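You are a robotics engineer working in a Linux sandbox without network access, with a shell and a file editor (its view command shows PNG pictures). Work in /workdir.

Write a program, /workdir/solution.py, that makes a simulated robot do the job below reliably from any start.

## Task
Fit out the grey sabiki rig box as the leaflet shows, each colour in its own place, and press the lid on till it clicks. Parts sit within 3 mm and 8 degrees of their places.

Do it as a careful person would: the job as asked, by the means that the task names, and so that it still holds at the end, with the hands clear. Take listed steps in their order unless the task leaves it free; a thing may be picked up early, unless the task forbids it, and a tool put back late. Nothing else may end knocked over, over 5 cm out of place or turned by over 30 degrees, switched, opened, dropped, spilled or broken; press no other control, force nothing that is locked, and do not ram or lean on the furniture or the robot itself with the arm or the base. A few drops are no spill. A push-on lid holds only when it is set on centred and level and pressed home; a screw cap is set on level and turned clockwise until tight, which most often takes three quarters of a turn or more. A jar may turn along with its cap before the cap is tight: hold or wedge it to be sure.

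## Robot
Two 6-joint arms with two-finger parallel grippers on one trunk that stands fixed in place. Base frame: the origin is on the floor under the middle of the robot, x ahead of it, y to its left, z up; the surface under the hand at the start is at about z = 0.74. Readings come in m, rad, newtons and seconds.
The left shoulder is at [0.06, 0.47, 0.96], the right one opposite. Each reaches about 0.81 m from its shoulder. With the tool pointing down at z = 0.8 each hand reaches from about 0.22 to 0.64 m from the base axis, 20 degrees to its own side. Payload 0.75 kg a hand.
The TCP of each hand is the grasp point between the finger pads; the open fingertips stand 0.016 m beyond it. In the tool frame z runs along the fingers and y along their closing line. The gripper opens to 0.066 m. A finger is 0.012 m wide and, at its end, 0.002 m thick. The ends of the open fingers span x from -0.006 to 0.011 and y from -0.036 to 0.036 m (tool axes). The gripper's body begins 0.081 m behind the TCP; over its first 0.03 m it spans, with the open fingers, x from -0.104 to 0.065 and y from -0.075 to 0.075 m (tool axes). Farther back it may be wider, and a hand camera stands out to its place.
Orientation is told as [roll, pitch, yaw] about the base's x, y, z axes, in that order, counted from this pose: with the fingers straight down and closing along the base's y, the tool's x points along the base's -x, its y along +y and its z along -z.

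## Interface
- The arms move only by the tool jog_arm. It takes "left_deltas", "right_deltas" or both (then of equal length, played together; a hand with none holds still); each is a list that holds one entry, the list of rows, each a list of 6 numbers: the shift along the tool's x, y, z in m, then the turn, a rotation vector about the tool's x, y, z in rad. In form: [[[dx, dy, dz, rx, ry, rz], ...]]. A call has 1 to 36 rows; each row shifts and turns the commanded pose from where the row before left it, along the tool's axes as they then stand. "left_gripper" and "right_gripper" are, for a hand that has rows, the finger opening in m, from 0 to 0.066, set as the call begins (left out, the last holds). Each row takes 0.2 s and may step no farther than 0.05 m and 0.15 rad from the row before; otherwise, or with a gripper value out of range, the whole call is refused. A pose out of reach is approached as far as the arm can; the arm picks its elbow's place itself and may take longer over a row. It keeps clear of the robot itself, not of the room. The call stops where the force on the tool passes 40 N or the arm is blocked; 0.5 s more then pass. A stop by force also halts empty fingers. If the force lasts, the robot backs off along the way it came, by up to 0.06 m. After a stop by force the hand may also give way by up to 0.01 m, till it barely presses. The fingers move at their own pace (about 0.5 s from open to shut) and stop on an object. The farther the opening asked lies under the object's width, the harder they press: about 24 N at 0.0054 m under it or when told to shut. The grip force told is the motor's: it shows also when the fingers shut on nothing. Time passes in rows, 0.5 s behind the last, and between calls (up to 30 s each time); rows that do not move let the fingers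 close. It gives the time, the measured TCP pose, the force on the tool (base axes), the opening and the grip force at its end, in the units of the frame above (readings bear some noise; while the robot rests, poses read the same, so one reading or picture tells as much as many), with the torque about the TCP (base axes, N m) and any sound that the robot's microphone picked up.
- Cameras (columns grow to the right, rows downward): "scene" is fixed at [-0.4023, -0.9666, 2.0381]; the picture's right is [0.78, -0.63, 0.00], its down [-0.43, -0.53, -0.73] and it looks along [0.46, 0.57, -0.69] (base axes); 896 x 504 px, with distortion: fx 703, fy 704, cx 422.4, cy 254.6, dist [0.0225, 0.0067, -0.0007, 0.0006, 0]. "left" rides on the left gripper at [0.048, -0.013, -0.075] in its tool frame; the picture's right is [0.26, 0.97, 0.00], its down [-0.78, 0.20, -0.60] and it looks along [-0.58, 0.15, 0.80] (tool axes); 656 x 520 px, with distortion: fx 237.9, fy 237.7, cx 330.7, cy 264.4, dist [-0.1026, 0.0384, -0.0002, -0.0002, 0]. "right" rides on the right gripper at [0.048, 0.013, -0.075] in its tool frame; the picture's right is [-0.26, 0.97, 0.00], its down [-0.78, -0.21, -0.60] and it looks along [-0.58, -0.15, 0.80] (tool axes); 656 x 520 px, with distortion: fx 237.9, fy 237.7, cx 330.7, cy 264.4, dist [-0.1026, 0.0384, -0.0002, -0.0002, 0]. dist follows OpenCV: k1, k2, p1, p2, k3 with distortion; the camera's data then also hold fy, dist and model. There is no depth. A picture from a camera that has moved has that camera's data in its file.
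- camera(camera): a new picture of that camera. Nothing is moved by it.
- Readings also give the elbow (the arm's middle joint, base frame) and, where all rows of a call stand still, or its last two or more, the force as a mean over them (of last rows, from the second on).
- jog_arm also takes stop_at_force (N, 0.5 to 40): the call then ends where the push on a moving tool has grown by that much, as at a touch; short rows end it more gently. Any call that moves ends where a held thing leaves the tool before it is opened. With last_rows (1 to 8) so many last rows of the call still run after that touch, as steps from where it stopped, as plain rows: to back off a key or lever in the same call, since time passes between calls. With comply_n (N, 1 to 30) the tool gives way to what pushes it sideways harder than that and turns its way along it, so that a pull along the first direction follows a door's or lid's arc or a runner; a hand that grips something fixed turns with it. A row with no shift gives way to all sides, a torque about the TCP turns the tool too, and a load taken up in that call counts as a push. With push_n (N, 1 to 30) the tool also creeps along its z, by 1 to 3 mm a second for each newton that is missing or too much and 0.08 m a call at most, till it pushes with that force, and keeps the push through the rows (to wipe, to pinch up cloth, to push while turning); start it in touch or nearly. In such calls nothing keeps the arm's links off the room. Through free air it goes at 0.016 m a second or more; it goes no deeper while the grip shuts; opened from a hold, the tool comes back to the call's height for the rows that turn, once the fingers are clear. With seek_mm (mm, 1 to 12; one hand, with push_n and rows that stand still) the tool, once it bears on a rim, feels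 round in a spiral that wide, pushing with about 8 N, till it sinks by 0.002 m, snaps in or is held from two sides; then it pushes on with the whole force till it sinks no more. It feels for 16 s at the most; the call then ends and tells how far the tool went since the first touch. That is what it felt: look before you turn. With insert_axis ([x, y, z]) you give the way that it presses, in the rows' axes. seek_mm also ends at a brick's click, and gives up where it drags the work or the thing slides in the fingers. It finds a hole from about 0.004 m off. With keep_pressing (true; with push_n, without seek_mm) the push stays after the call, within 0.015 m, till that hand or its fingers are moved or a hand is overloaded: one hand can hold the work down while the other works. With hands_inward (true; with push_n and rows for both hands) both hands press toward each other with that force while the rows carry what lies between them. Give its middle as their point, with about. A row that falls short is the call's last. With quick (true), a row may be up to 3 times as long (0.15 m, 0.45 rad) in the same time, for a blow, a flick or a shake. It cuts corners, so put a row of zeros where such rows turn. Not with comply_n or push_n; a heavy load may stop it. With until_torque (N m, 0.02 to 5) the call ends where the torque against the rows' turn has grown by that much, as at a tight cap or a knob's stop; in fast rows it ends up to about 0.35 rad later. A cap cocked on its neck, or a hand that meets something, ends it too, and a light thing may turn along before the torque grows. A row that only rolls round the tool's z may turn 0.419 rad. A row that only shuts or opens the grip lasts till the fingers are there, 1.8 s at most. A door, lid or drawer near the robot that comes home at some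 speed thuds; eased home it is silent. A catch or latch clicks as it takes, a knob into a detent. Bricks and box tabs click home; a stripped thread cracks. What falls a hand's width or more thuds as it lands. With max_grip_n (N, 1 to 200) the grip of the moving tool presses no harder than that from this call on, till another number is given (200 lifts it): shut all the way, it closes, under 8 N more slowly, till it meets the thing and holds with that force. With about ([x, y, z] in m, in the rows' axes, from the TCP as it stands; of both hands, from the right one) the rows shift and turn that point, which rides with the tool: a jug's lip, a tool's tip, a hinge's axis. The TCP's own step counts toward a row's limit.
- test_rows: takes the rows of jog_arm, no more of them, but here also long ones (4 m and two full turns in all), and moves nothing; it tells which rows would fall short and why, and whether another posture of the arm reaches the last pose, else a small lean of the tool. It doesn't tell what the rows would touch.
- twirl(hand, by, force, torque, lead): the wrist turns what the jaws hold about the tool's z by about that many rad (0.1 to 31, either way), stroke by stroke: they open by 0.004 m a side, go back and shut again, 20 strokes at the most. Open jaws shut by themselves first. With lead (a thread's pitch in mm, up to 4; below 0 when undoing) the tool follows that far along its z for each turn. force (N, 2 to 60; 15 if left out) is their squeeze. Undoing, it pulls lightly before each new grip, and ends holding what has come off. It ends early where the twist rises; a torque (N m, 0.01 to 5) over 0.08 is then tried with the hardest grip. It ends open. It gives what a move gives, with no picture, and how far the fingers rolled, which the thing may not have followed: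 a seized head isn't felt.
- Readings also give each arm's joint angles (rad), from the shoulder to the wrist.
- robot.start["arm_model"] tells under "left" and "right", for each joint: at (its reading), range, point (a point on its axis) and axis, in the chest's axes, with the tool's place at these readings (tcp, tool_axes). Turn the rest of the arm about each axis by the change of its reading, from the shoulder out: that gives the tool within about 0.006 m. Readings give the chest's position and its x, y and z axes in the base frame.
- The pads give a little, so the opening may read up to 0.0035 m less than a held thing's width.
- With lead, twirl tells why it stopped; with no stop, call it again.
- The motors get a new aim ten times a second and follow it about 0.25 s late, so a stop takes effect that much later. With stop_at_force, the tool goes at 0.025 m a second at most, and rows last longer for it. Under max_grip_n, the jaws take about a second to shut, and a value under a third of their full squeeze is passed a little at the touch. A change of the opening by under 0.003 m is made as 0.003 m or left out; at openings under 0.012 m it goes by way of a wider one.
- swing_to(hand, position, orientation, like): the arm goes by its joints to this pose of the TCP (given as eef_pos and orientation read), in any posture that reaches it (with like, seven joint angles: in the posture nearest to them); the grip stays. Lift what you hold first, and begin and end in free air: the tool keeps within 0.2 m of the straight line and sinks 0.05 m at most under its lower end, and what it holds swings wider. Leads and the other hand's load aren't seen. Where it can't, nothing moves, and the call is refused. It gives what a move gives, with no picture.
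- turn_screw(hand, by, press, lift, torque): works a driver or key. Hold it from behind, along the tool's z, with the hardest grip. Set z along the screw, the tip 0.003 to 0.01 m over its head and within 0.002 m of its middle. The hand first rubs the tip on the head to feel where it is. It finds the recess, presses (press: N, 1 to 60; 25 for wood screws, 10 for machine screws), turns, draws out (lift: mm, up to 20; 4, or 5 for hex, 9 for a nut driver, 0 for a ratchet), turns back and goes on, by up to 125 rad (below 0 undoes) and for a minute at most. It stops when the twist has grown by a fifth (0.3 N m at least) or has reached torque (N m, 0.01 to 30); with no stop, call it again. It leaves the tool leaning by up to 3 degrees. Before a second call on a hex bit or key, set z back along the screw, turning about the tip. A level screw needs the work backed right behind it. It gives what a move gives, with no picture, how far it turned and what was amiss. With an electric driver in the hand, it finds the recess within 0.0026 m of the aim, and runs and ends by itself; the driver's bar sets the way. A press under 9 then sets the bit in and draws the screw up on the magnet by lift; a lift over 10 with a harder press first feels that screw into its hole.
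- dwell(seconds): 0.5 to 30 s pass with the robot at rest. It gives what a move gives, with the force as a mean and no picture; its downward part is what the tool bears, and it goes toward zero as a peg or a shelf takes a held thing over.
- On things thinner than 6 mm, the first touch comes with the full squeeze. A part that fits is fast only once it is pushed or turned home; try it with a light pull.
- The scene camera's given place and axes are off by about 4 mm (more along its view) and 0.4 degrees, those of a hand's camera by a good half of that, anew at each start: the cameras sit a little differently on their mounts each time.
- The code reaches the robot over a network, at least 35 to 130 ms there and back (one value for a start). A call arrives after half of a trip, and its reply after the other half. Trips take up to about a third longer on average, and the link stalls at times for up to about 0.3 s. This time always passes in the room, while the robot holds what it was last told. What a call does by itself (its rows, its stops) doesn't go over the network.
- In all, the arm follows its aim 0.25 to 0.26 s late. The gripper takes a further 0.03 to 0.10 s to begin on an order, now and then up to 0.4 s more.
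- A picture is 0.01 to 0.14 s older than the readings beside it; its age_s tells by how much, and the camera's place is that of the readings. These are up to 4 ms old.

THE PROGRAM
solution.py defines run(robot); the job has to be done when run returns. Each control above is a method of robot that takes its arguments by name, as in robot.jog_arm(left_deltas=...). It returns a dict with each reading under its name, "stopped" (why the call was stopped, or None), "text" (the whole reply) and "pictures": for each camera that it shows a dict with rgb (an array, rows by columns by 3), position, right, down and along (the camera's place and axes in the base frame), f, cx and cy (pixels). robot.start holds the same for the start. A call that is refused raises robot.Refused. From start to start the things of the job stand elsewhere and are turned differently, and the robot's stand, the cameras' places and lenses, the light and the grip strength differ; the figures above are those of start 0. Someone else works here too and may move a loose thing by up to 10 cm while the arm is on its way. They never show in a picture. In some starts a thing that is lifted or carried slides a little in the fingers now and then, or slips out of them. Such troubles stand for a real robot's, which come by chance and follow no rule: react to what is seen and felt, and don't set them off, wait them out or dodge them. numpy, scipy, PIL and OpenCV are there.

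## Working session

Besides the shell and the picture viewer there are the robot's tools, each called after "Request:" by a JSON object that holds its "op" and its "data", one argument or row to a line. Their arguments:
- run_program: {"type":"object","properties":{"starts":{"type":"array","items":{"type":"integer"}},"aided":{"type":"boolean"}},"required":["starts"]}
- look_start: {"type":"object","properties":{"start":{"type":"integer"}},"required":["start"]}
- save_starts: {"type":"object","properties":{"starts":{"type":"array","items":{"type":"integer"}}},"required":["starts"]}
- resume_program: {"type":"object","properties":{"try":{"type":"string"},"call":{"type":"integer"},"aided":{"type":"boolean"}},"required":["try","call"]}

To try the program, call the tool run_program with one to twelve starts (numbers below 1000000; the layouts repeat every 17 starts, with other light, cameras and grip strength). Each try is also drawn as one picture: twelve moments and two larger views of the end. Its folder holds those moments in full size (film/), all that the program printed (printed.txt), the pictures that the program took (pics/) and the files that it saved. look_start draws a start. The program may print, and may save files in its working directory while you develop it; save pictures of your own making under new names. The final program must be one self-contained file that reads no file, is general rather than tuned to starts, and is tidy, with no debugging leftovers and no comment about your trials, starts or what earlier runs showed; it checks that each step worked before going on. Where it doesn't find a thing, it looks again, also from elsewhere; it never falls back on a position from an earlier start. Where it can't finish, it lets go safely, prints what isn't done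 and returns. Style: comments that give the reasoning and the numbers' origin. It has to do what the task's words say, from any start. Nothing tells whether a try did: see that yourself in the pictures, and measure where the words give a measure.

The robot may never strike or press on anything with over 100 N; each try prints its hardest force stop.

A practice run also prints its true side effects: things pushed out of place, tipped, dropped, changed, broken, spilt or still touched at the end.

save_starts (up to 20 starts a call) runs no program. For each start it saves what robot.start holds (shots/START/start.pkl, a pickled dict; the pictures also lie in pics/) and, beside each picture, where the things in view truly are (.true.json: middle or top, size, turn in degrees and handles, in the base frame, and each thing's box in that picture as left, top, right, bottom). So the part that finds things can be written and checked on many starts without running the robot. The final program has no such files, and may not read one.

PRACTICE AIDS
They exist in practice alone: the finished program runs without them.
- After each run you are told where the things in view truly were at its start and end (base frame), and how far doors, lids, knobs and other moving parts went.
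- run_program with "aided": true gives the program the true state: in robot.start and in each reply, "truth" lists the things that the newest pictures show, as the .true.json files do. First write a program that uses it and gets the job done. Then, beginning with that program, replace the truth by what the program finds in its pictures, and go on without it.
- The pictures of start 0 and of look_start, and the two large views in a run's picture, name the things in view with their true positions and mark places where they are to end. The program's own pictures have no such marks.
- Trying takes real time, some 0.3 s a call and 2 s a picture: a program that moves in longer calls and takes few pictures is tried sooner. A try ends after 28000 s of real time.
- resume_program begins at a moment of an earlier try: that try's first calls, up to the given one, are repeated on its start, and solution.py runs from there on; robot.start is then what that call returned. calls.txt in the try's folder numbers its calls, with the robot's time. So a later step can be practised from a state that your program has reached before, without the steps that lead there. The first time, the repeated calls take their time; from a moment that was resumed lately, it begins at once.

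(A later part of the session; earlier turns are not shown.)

```bash
cd /workdir; ls runs/004_start13/pics/*.png; cat > tmp/v.py <<'E'
import sys,cv2,numpy as np
# usage: v.py out scale cols files...
out,sc,cols=sys.argv[1],float(sys.argv[2]),int(sys.argv[3])
ims=[]
for f in sys.argv[4:]:
    crop=None
    if '@' in f: f,c=f.split('@');crop=list(map(int,c.split(',')))
    im=cv2.imread(f)
    if crop: im=im[crop[1]:crop[3],crop[0]:crop[2]]
    im=cv2.resize(im,None,fx=sc,fy=sc,interpolation=cv2.INTER_CUBIC if sc>1 else cv2.INTER_AREA)
    cv2.putText(im,f.split('/')[-1][:-4],(5,18),0,0.55,(0,255,255),1,cv2.LINE_AA)
    ims.append(im)
h=max(i.shape[0] for i in ims);w=max(i.shape[1] for i in ims)
ims=[cv2.copyMakeBorder(i,0,h-i.shape[0],0,w-i.shape[1],0) for i in ims]
while len(ims)%cols: ims.append(np.zeros_like(ims[0]))
cv2.imwrite(out,np.vstack([np.hstack(ims[i:i+cols]) for i in range(0,len(ims),cols)]))
E
python3 tmp/v.py tmp/a.png 1 3 $(ls runs/004_start13/pics/*right.png | tail -n +2 | head -6)
```

```text
runs/004_start13/pics/000_left.png
runs/004_start13/pics/000_right.png
runs/004_start13/pics/000_scene.png
runs/004_start13/pics/003_right.png
runs/004_start13/pics/005_right.png
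runs/004_start13/pics/007_right.png
runs/004_start13/pics/010_right.png
runs/004_start13/pics/012_right.png
runs/004_start13/pics/014_right.png
runs/004_start13/pics/017_right.png
runs/004_start13/pics/019_right.png
runs/004_start13/pics/021_right.png
runs/004_start13/pics/023_right.png
runs/004_start13/pics/026_right.png
runs/004_start13/pics/030_left.png
runs/004_start13/pics/032_left.png
runs/004_start13/pics/035_left.png
runs/004_start13/pics/037_left.png
runs/004_start13/pics/040_left.png
runs/004_start13/pics/042_left.png
runs/004_start13/pics/044_left.png
runs/004_start13/pics/047_left.png
```

View /workdir/tmp/a.png

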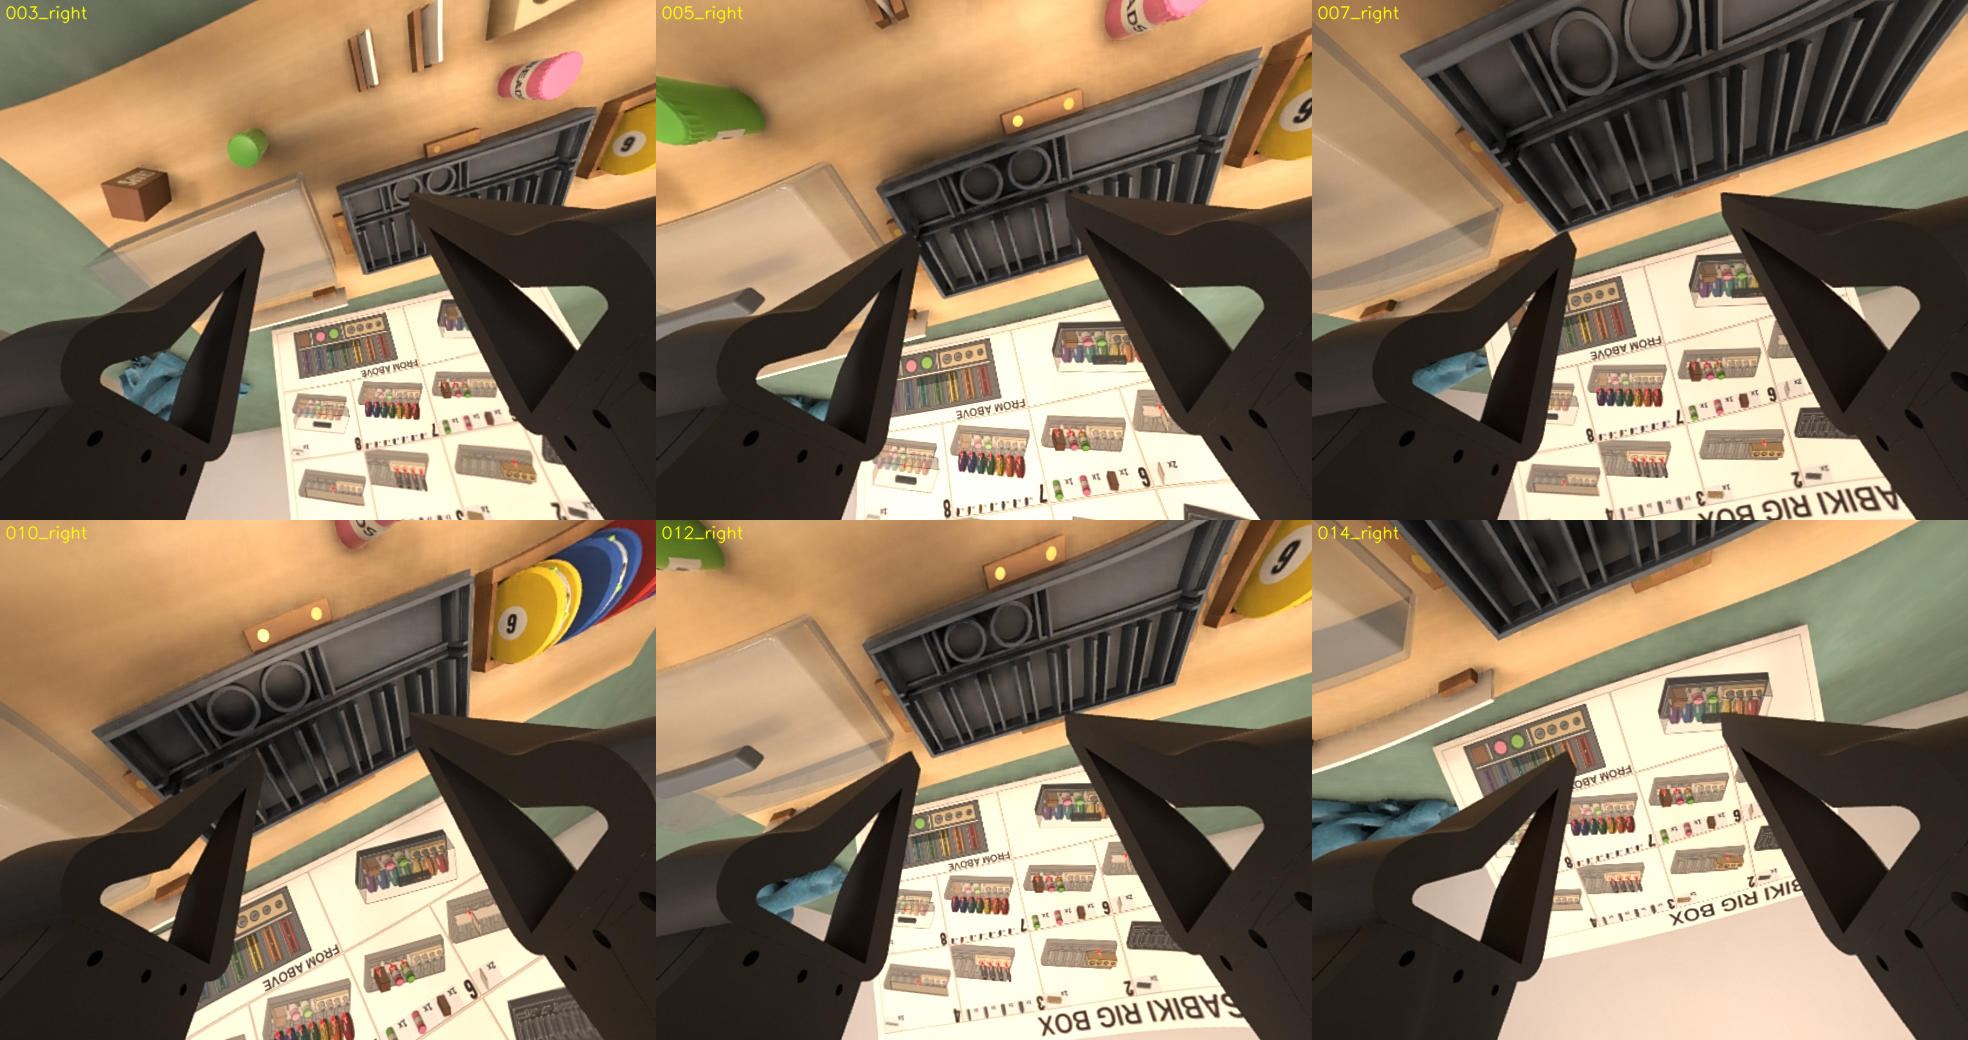

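```bash
cd /workdir; P=runs/004_start13/pics; python3 tmp/v.py tmp/a.png 1 3 $P/019_right.png $P/021_right.png $P/023_right.png $P/026_right.png $P/030_left.png $P/032_left.png;  python3 tmp/v.py tmp/b.png 1 3 $P/035_left.png $P/037_left.png $P/040_left.png $P/042_left.png $P/044_left.png $P/047_left.png
```

```text
(no output)
```

View /workdir/tmp/a.png

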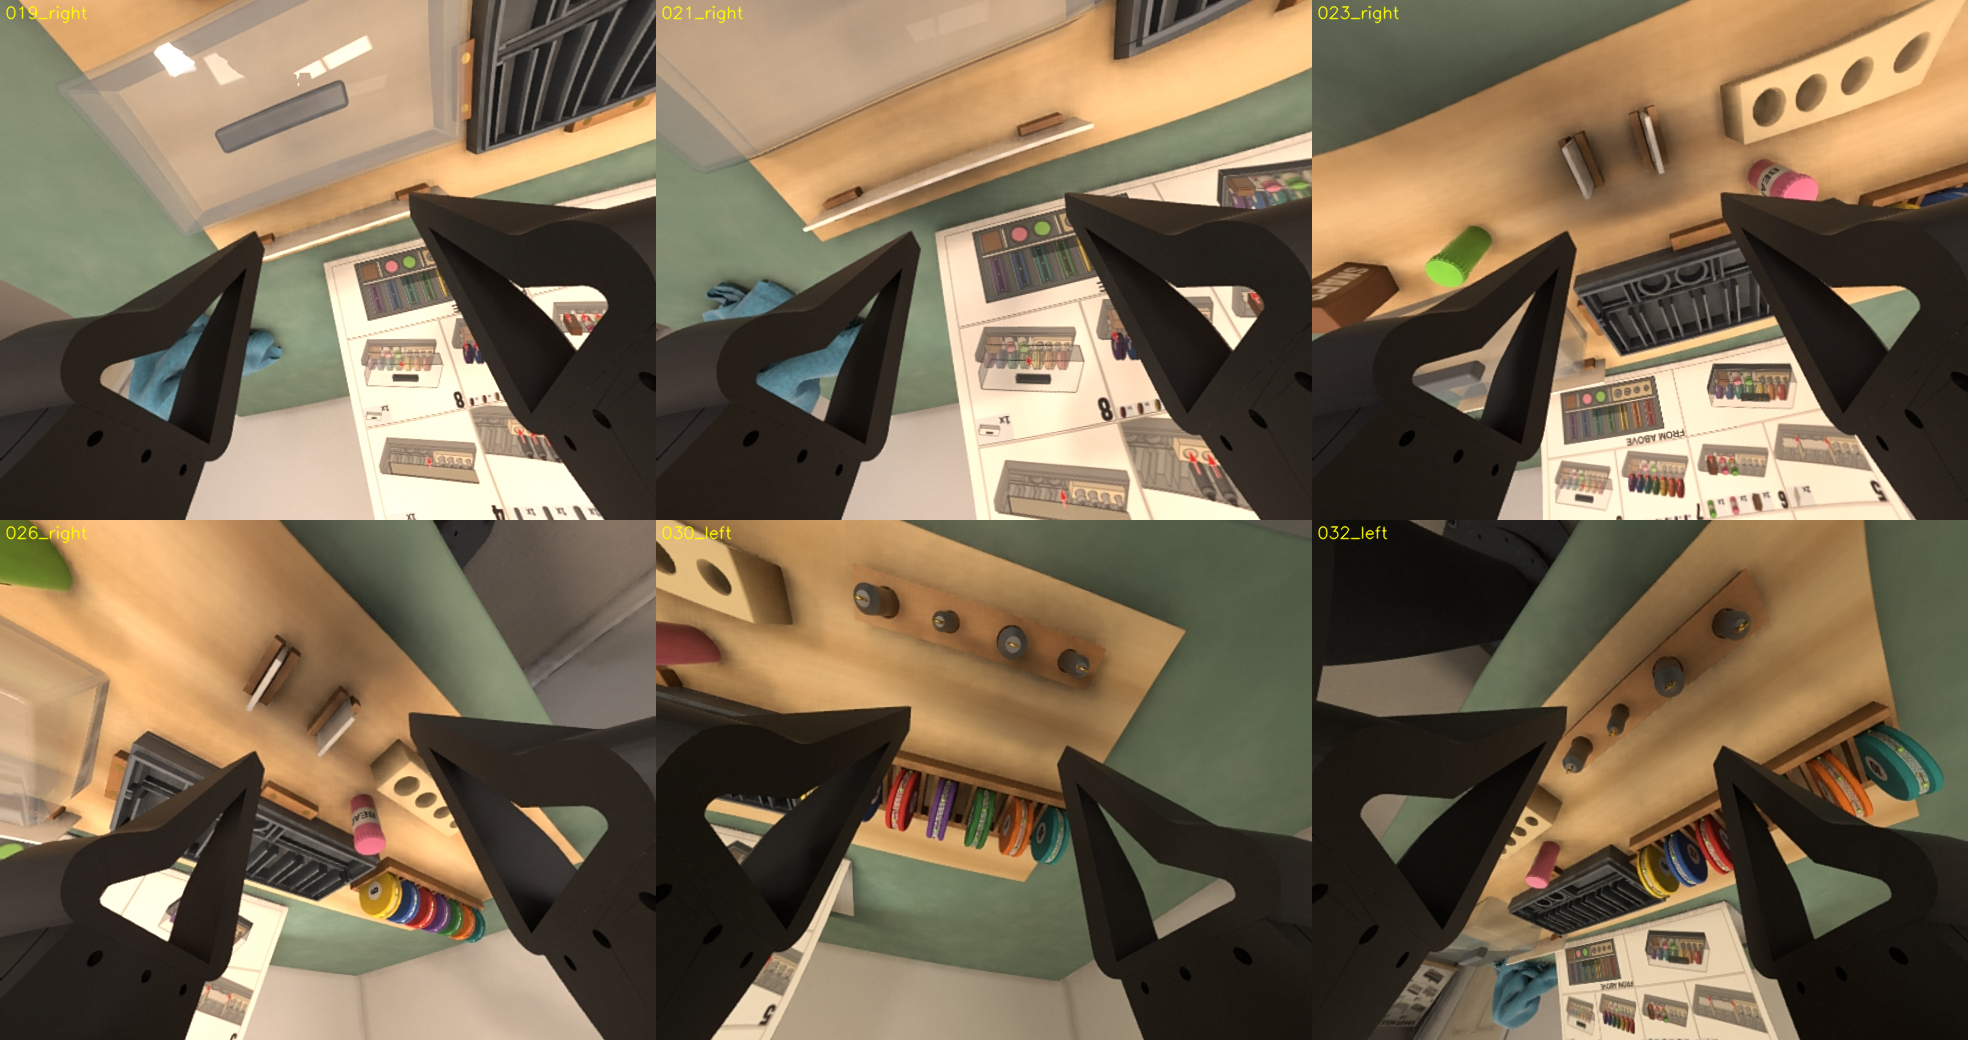

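View /workdir/tmp/b.png

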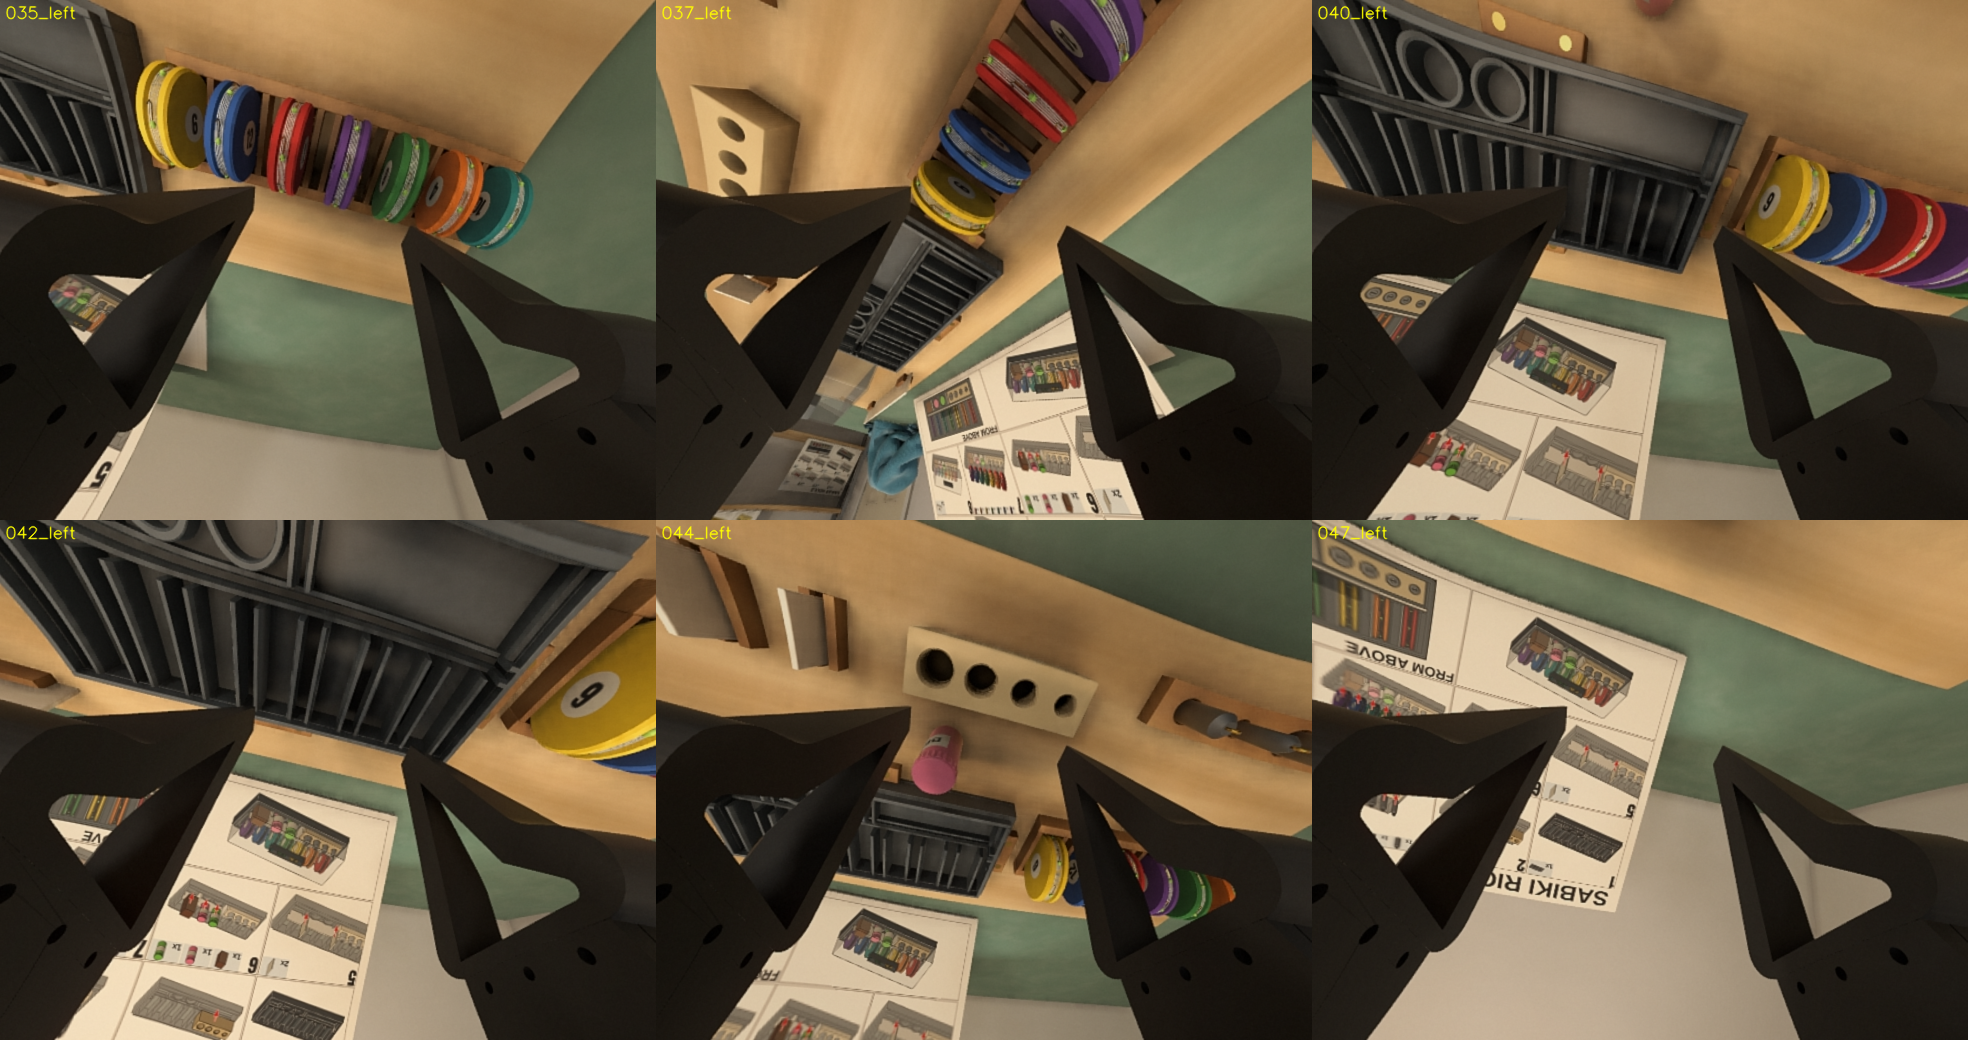

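```bash
cd /workdir; cat > tmp/z.py <<'E'
import sys,cv2,numpy as np
# zoom with grid: z.py file x0 y0 x1 y1 scale gamma
f=sys.argv[1];x0,y0,x1,y1=map(int,sys.argv[2:6]);sc=int(sys.argv[6]);g=float(sys.argv[7]) if len(sys.argv)>7 else 1
im=cv2.imread(f)[y0:y1,x0:x1].astype(np.float32)/255
im=cv2.resize(im,None,fx=sc,fy=sc,interpolation=cv2.INTER_CUBIC).clip(0,1)
im=(im**g*255).astype(np.uint8)
st=20 if sc<6 else 10
for x in range((x0+st-1)//st*st,x1,st):
    X=int((x-x0+.5)*sc);cv2.line(im,(X,0),(X,8),(0,255,255));cv2.putText(im,str(x),(X-12,20),0,0.4,(0,255,255),1)
    for y in range((y0+st-1)//st*st,y1,st): cv2.circle(im,(X,int((y-y0+.5)*sc)),1,(0,255,255),-1)
for y in range((y0+st-1)//st*st,y1,st):
    Y=int((y-y0+.5)*sc);cv2.putText(im,str(y),(0,Y+4),0,0.4,(0,255,255),1)
cv2.imwrite(sys.argv[8] if len(sys.argv)>8 else 'tmp/a.png',im)
E
python3 tmp/z.py runs/004_start13/pics/010_right.png 80 40 500 330 4 0.55;  python3 tmp/z.py runs/004_start13/pics/040_left.png 0 0 460 290 4 0.5 tmp/b.png
```

```text
(no output)
```

View /workdir/tmp/a.png

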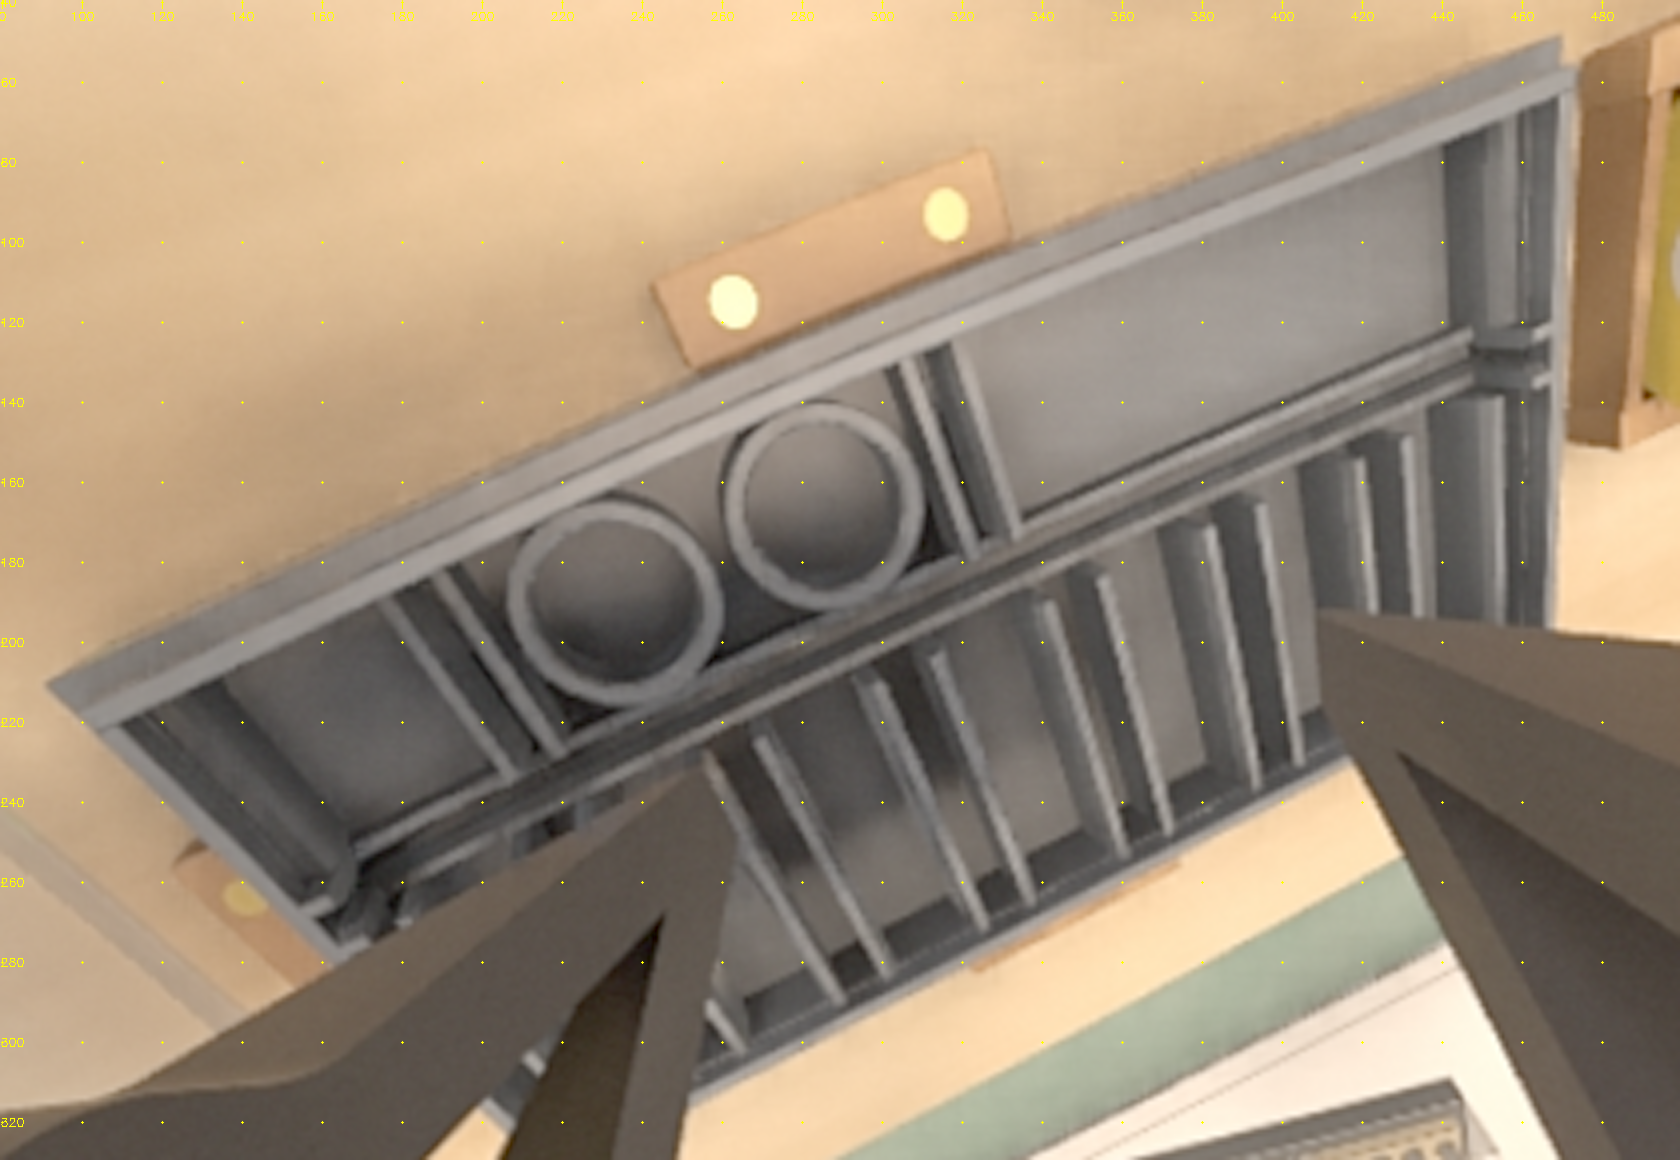

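View /workdir/tmp/b.png

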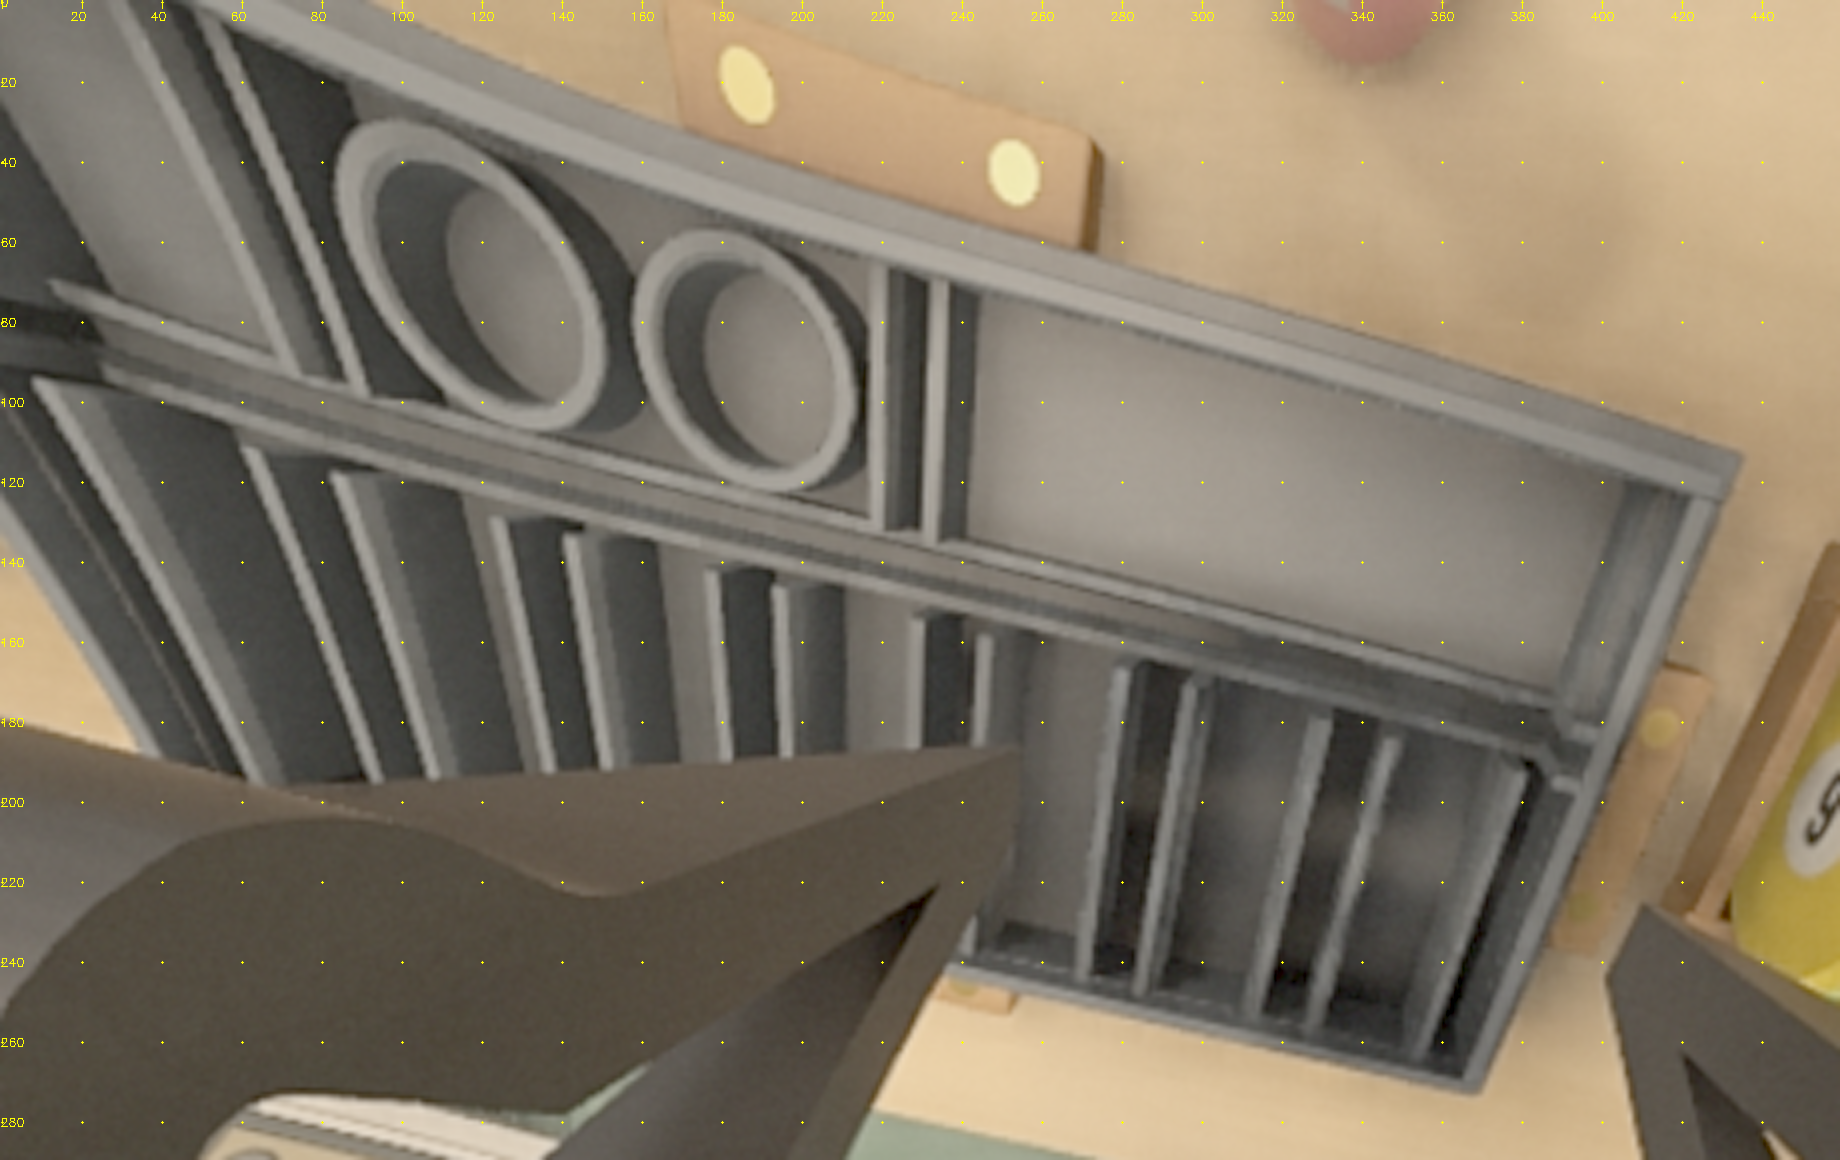

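```bash
cd /workdir; P=runs/004_start13/pics; python3 tmp/z.py $P/003_right.png 220 0 656 290 4 0.7;  python3 tmp/z.py $P/044_left.png 100 50 656 400 3 0.6 tmp/b.png;  python3 tmp/z.py $P/012_right.png 190 0 600 250 4 0.6 tmp/c.png
```

```text
(no output)
```

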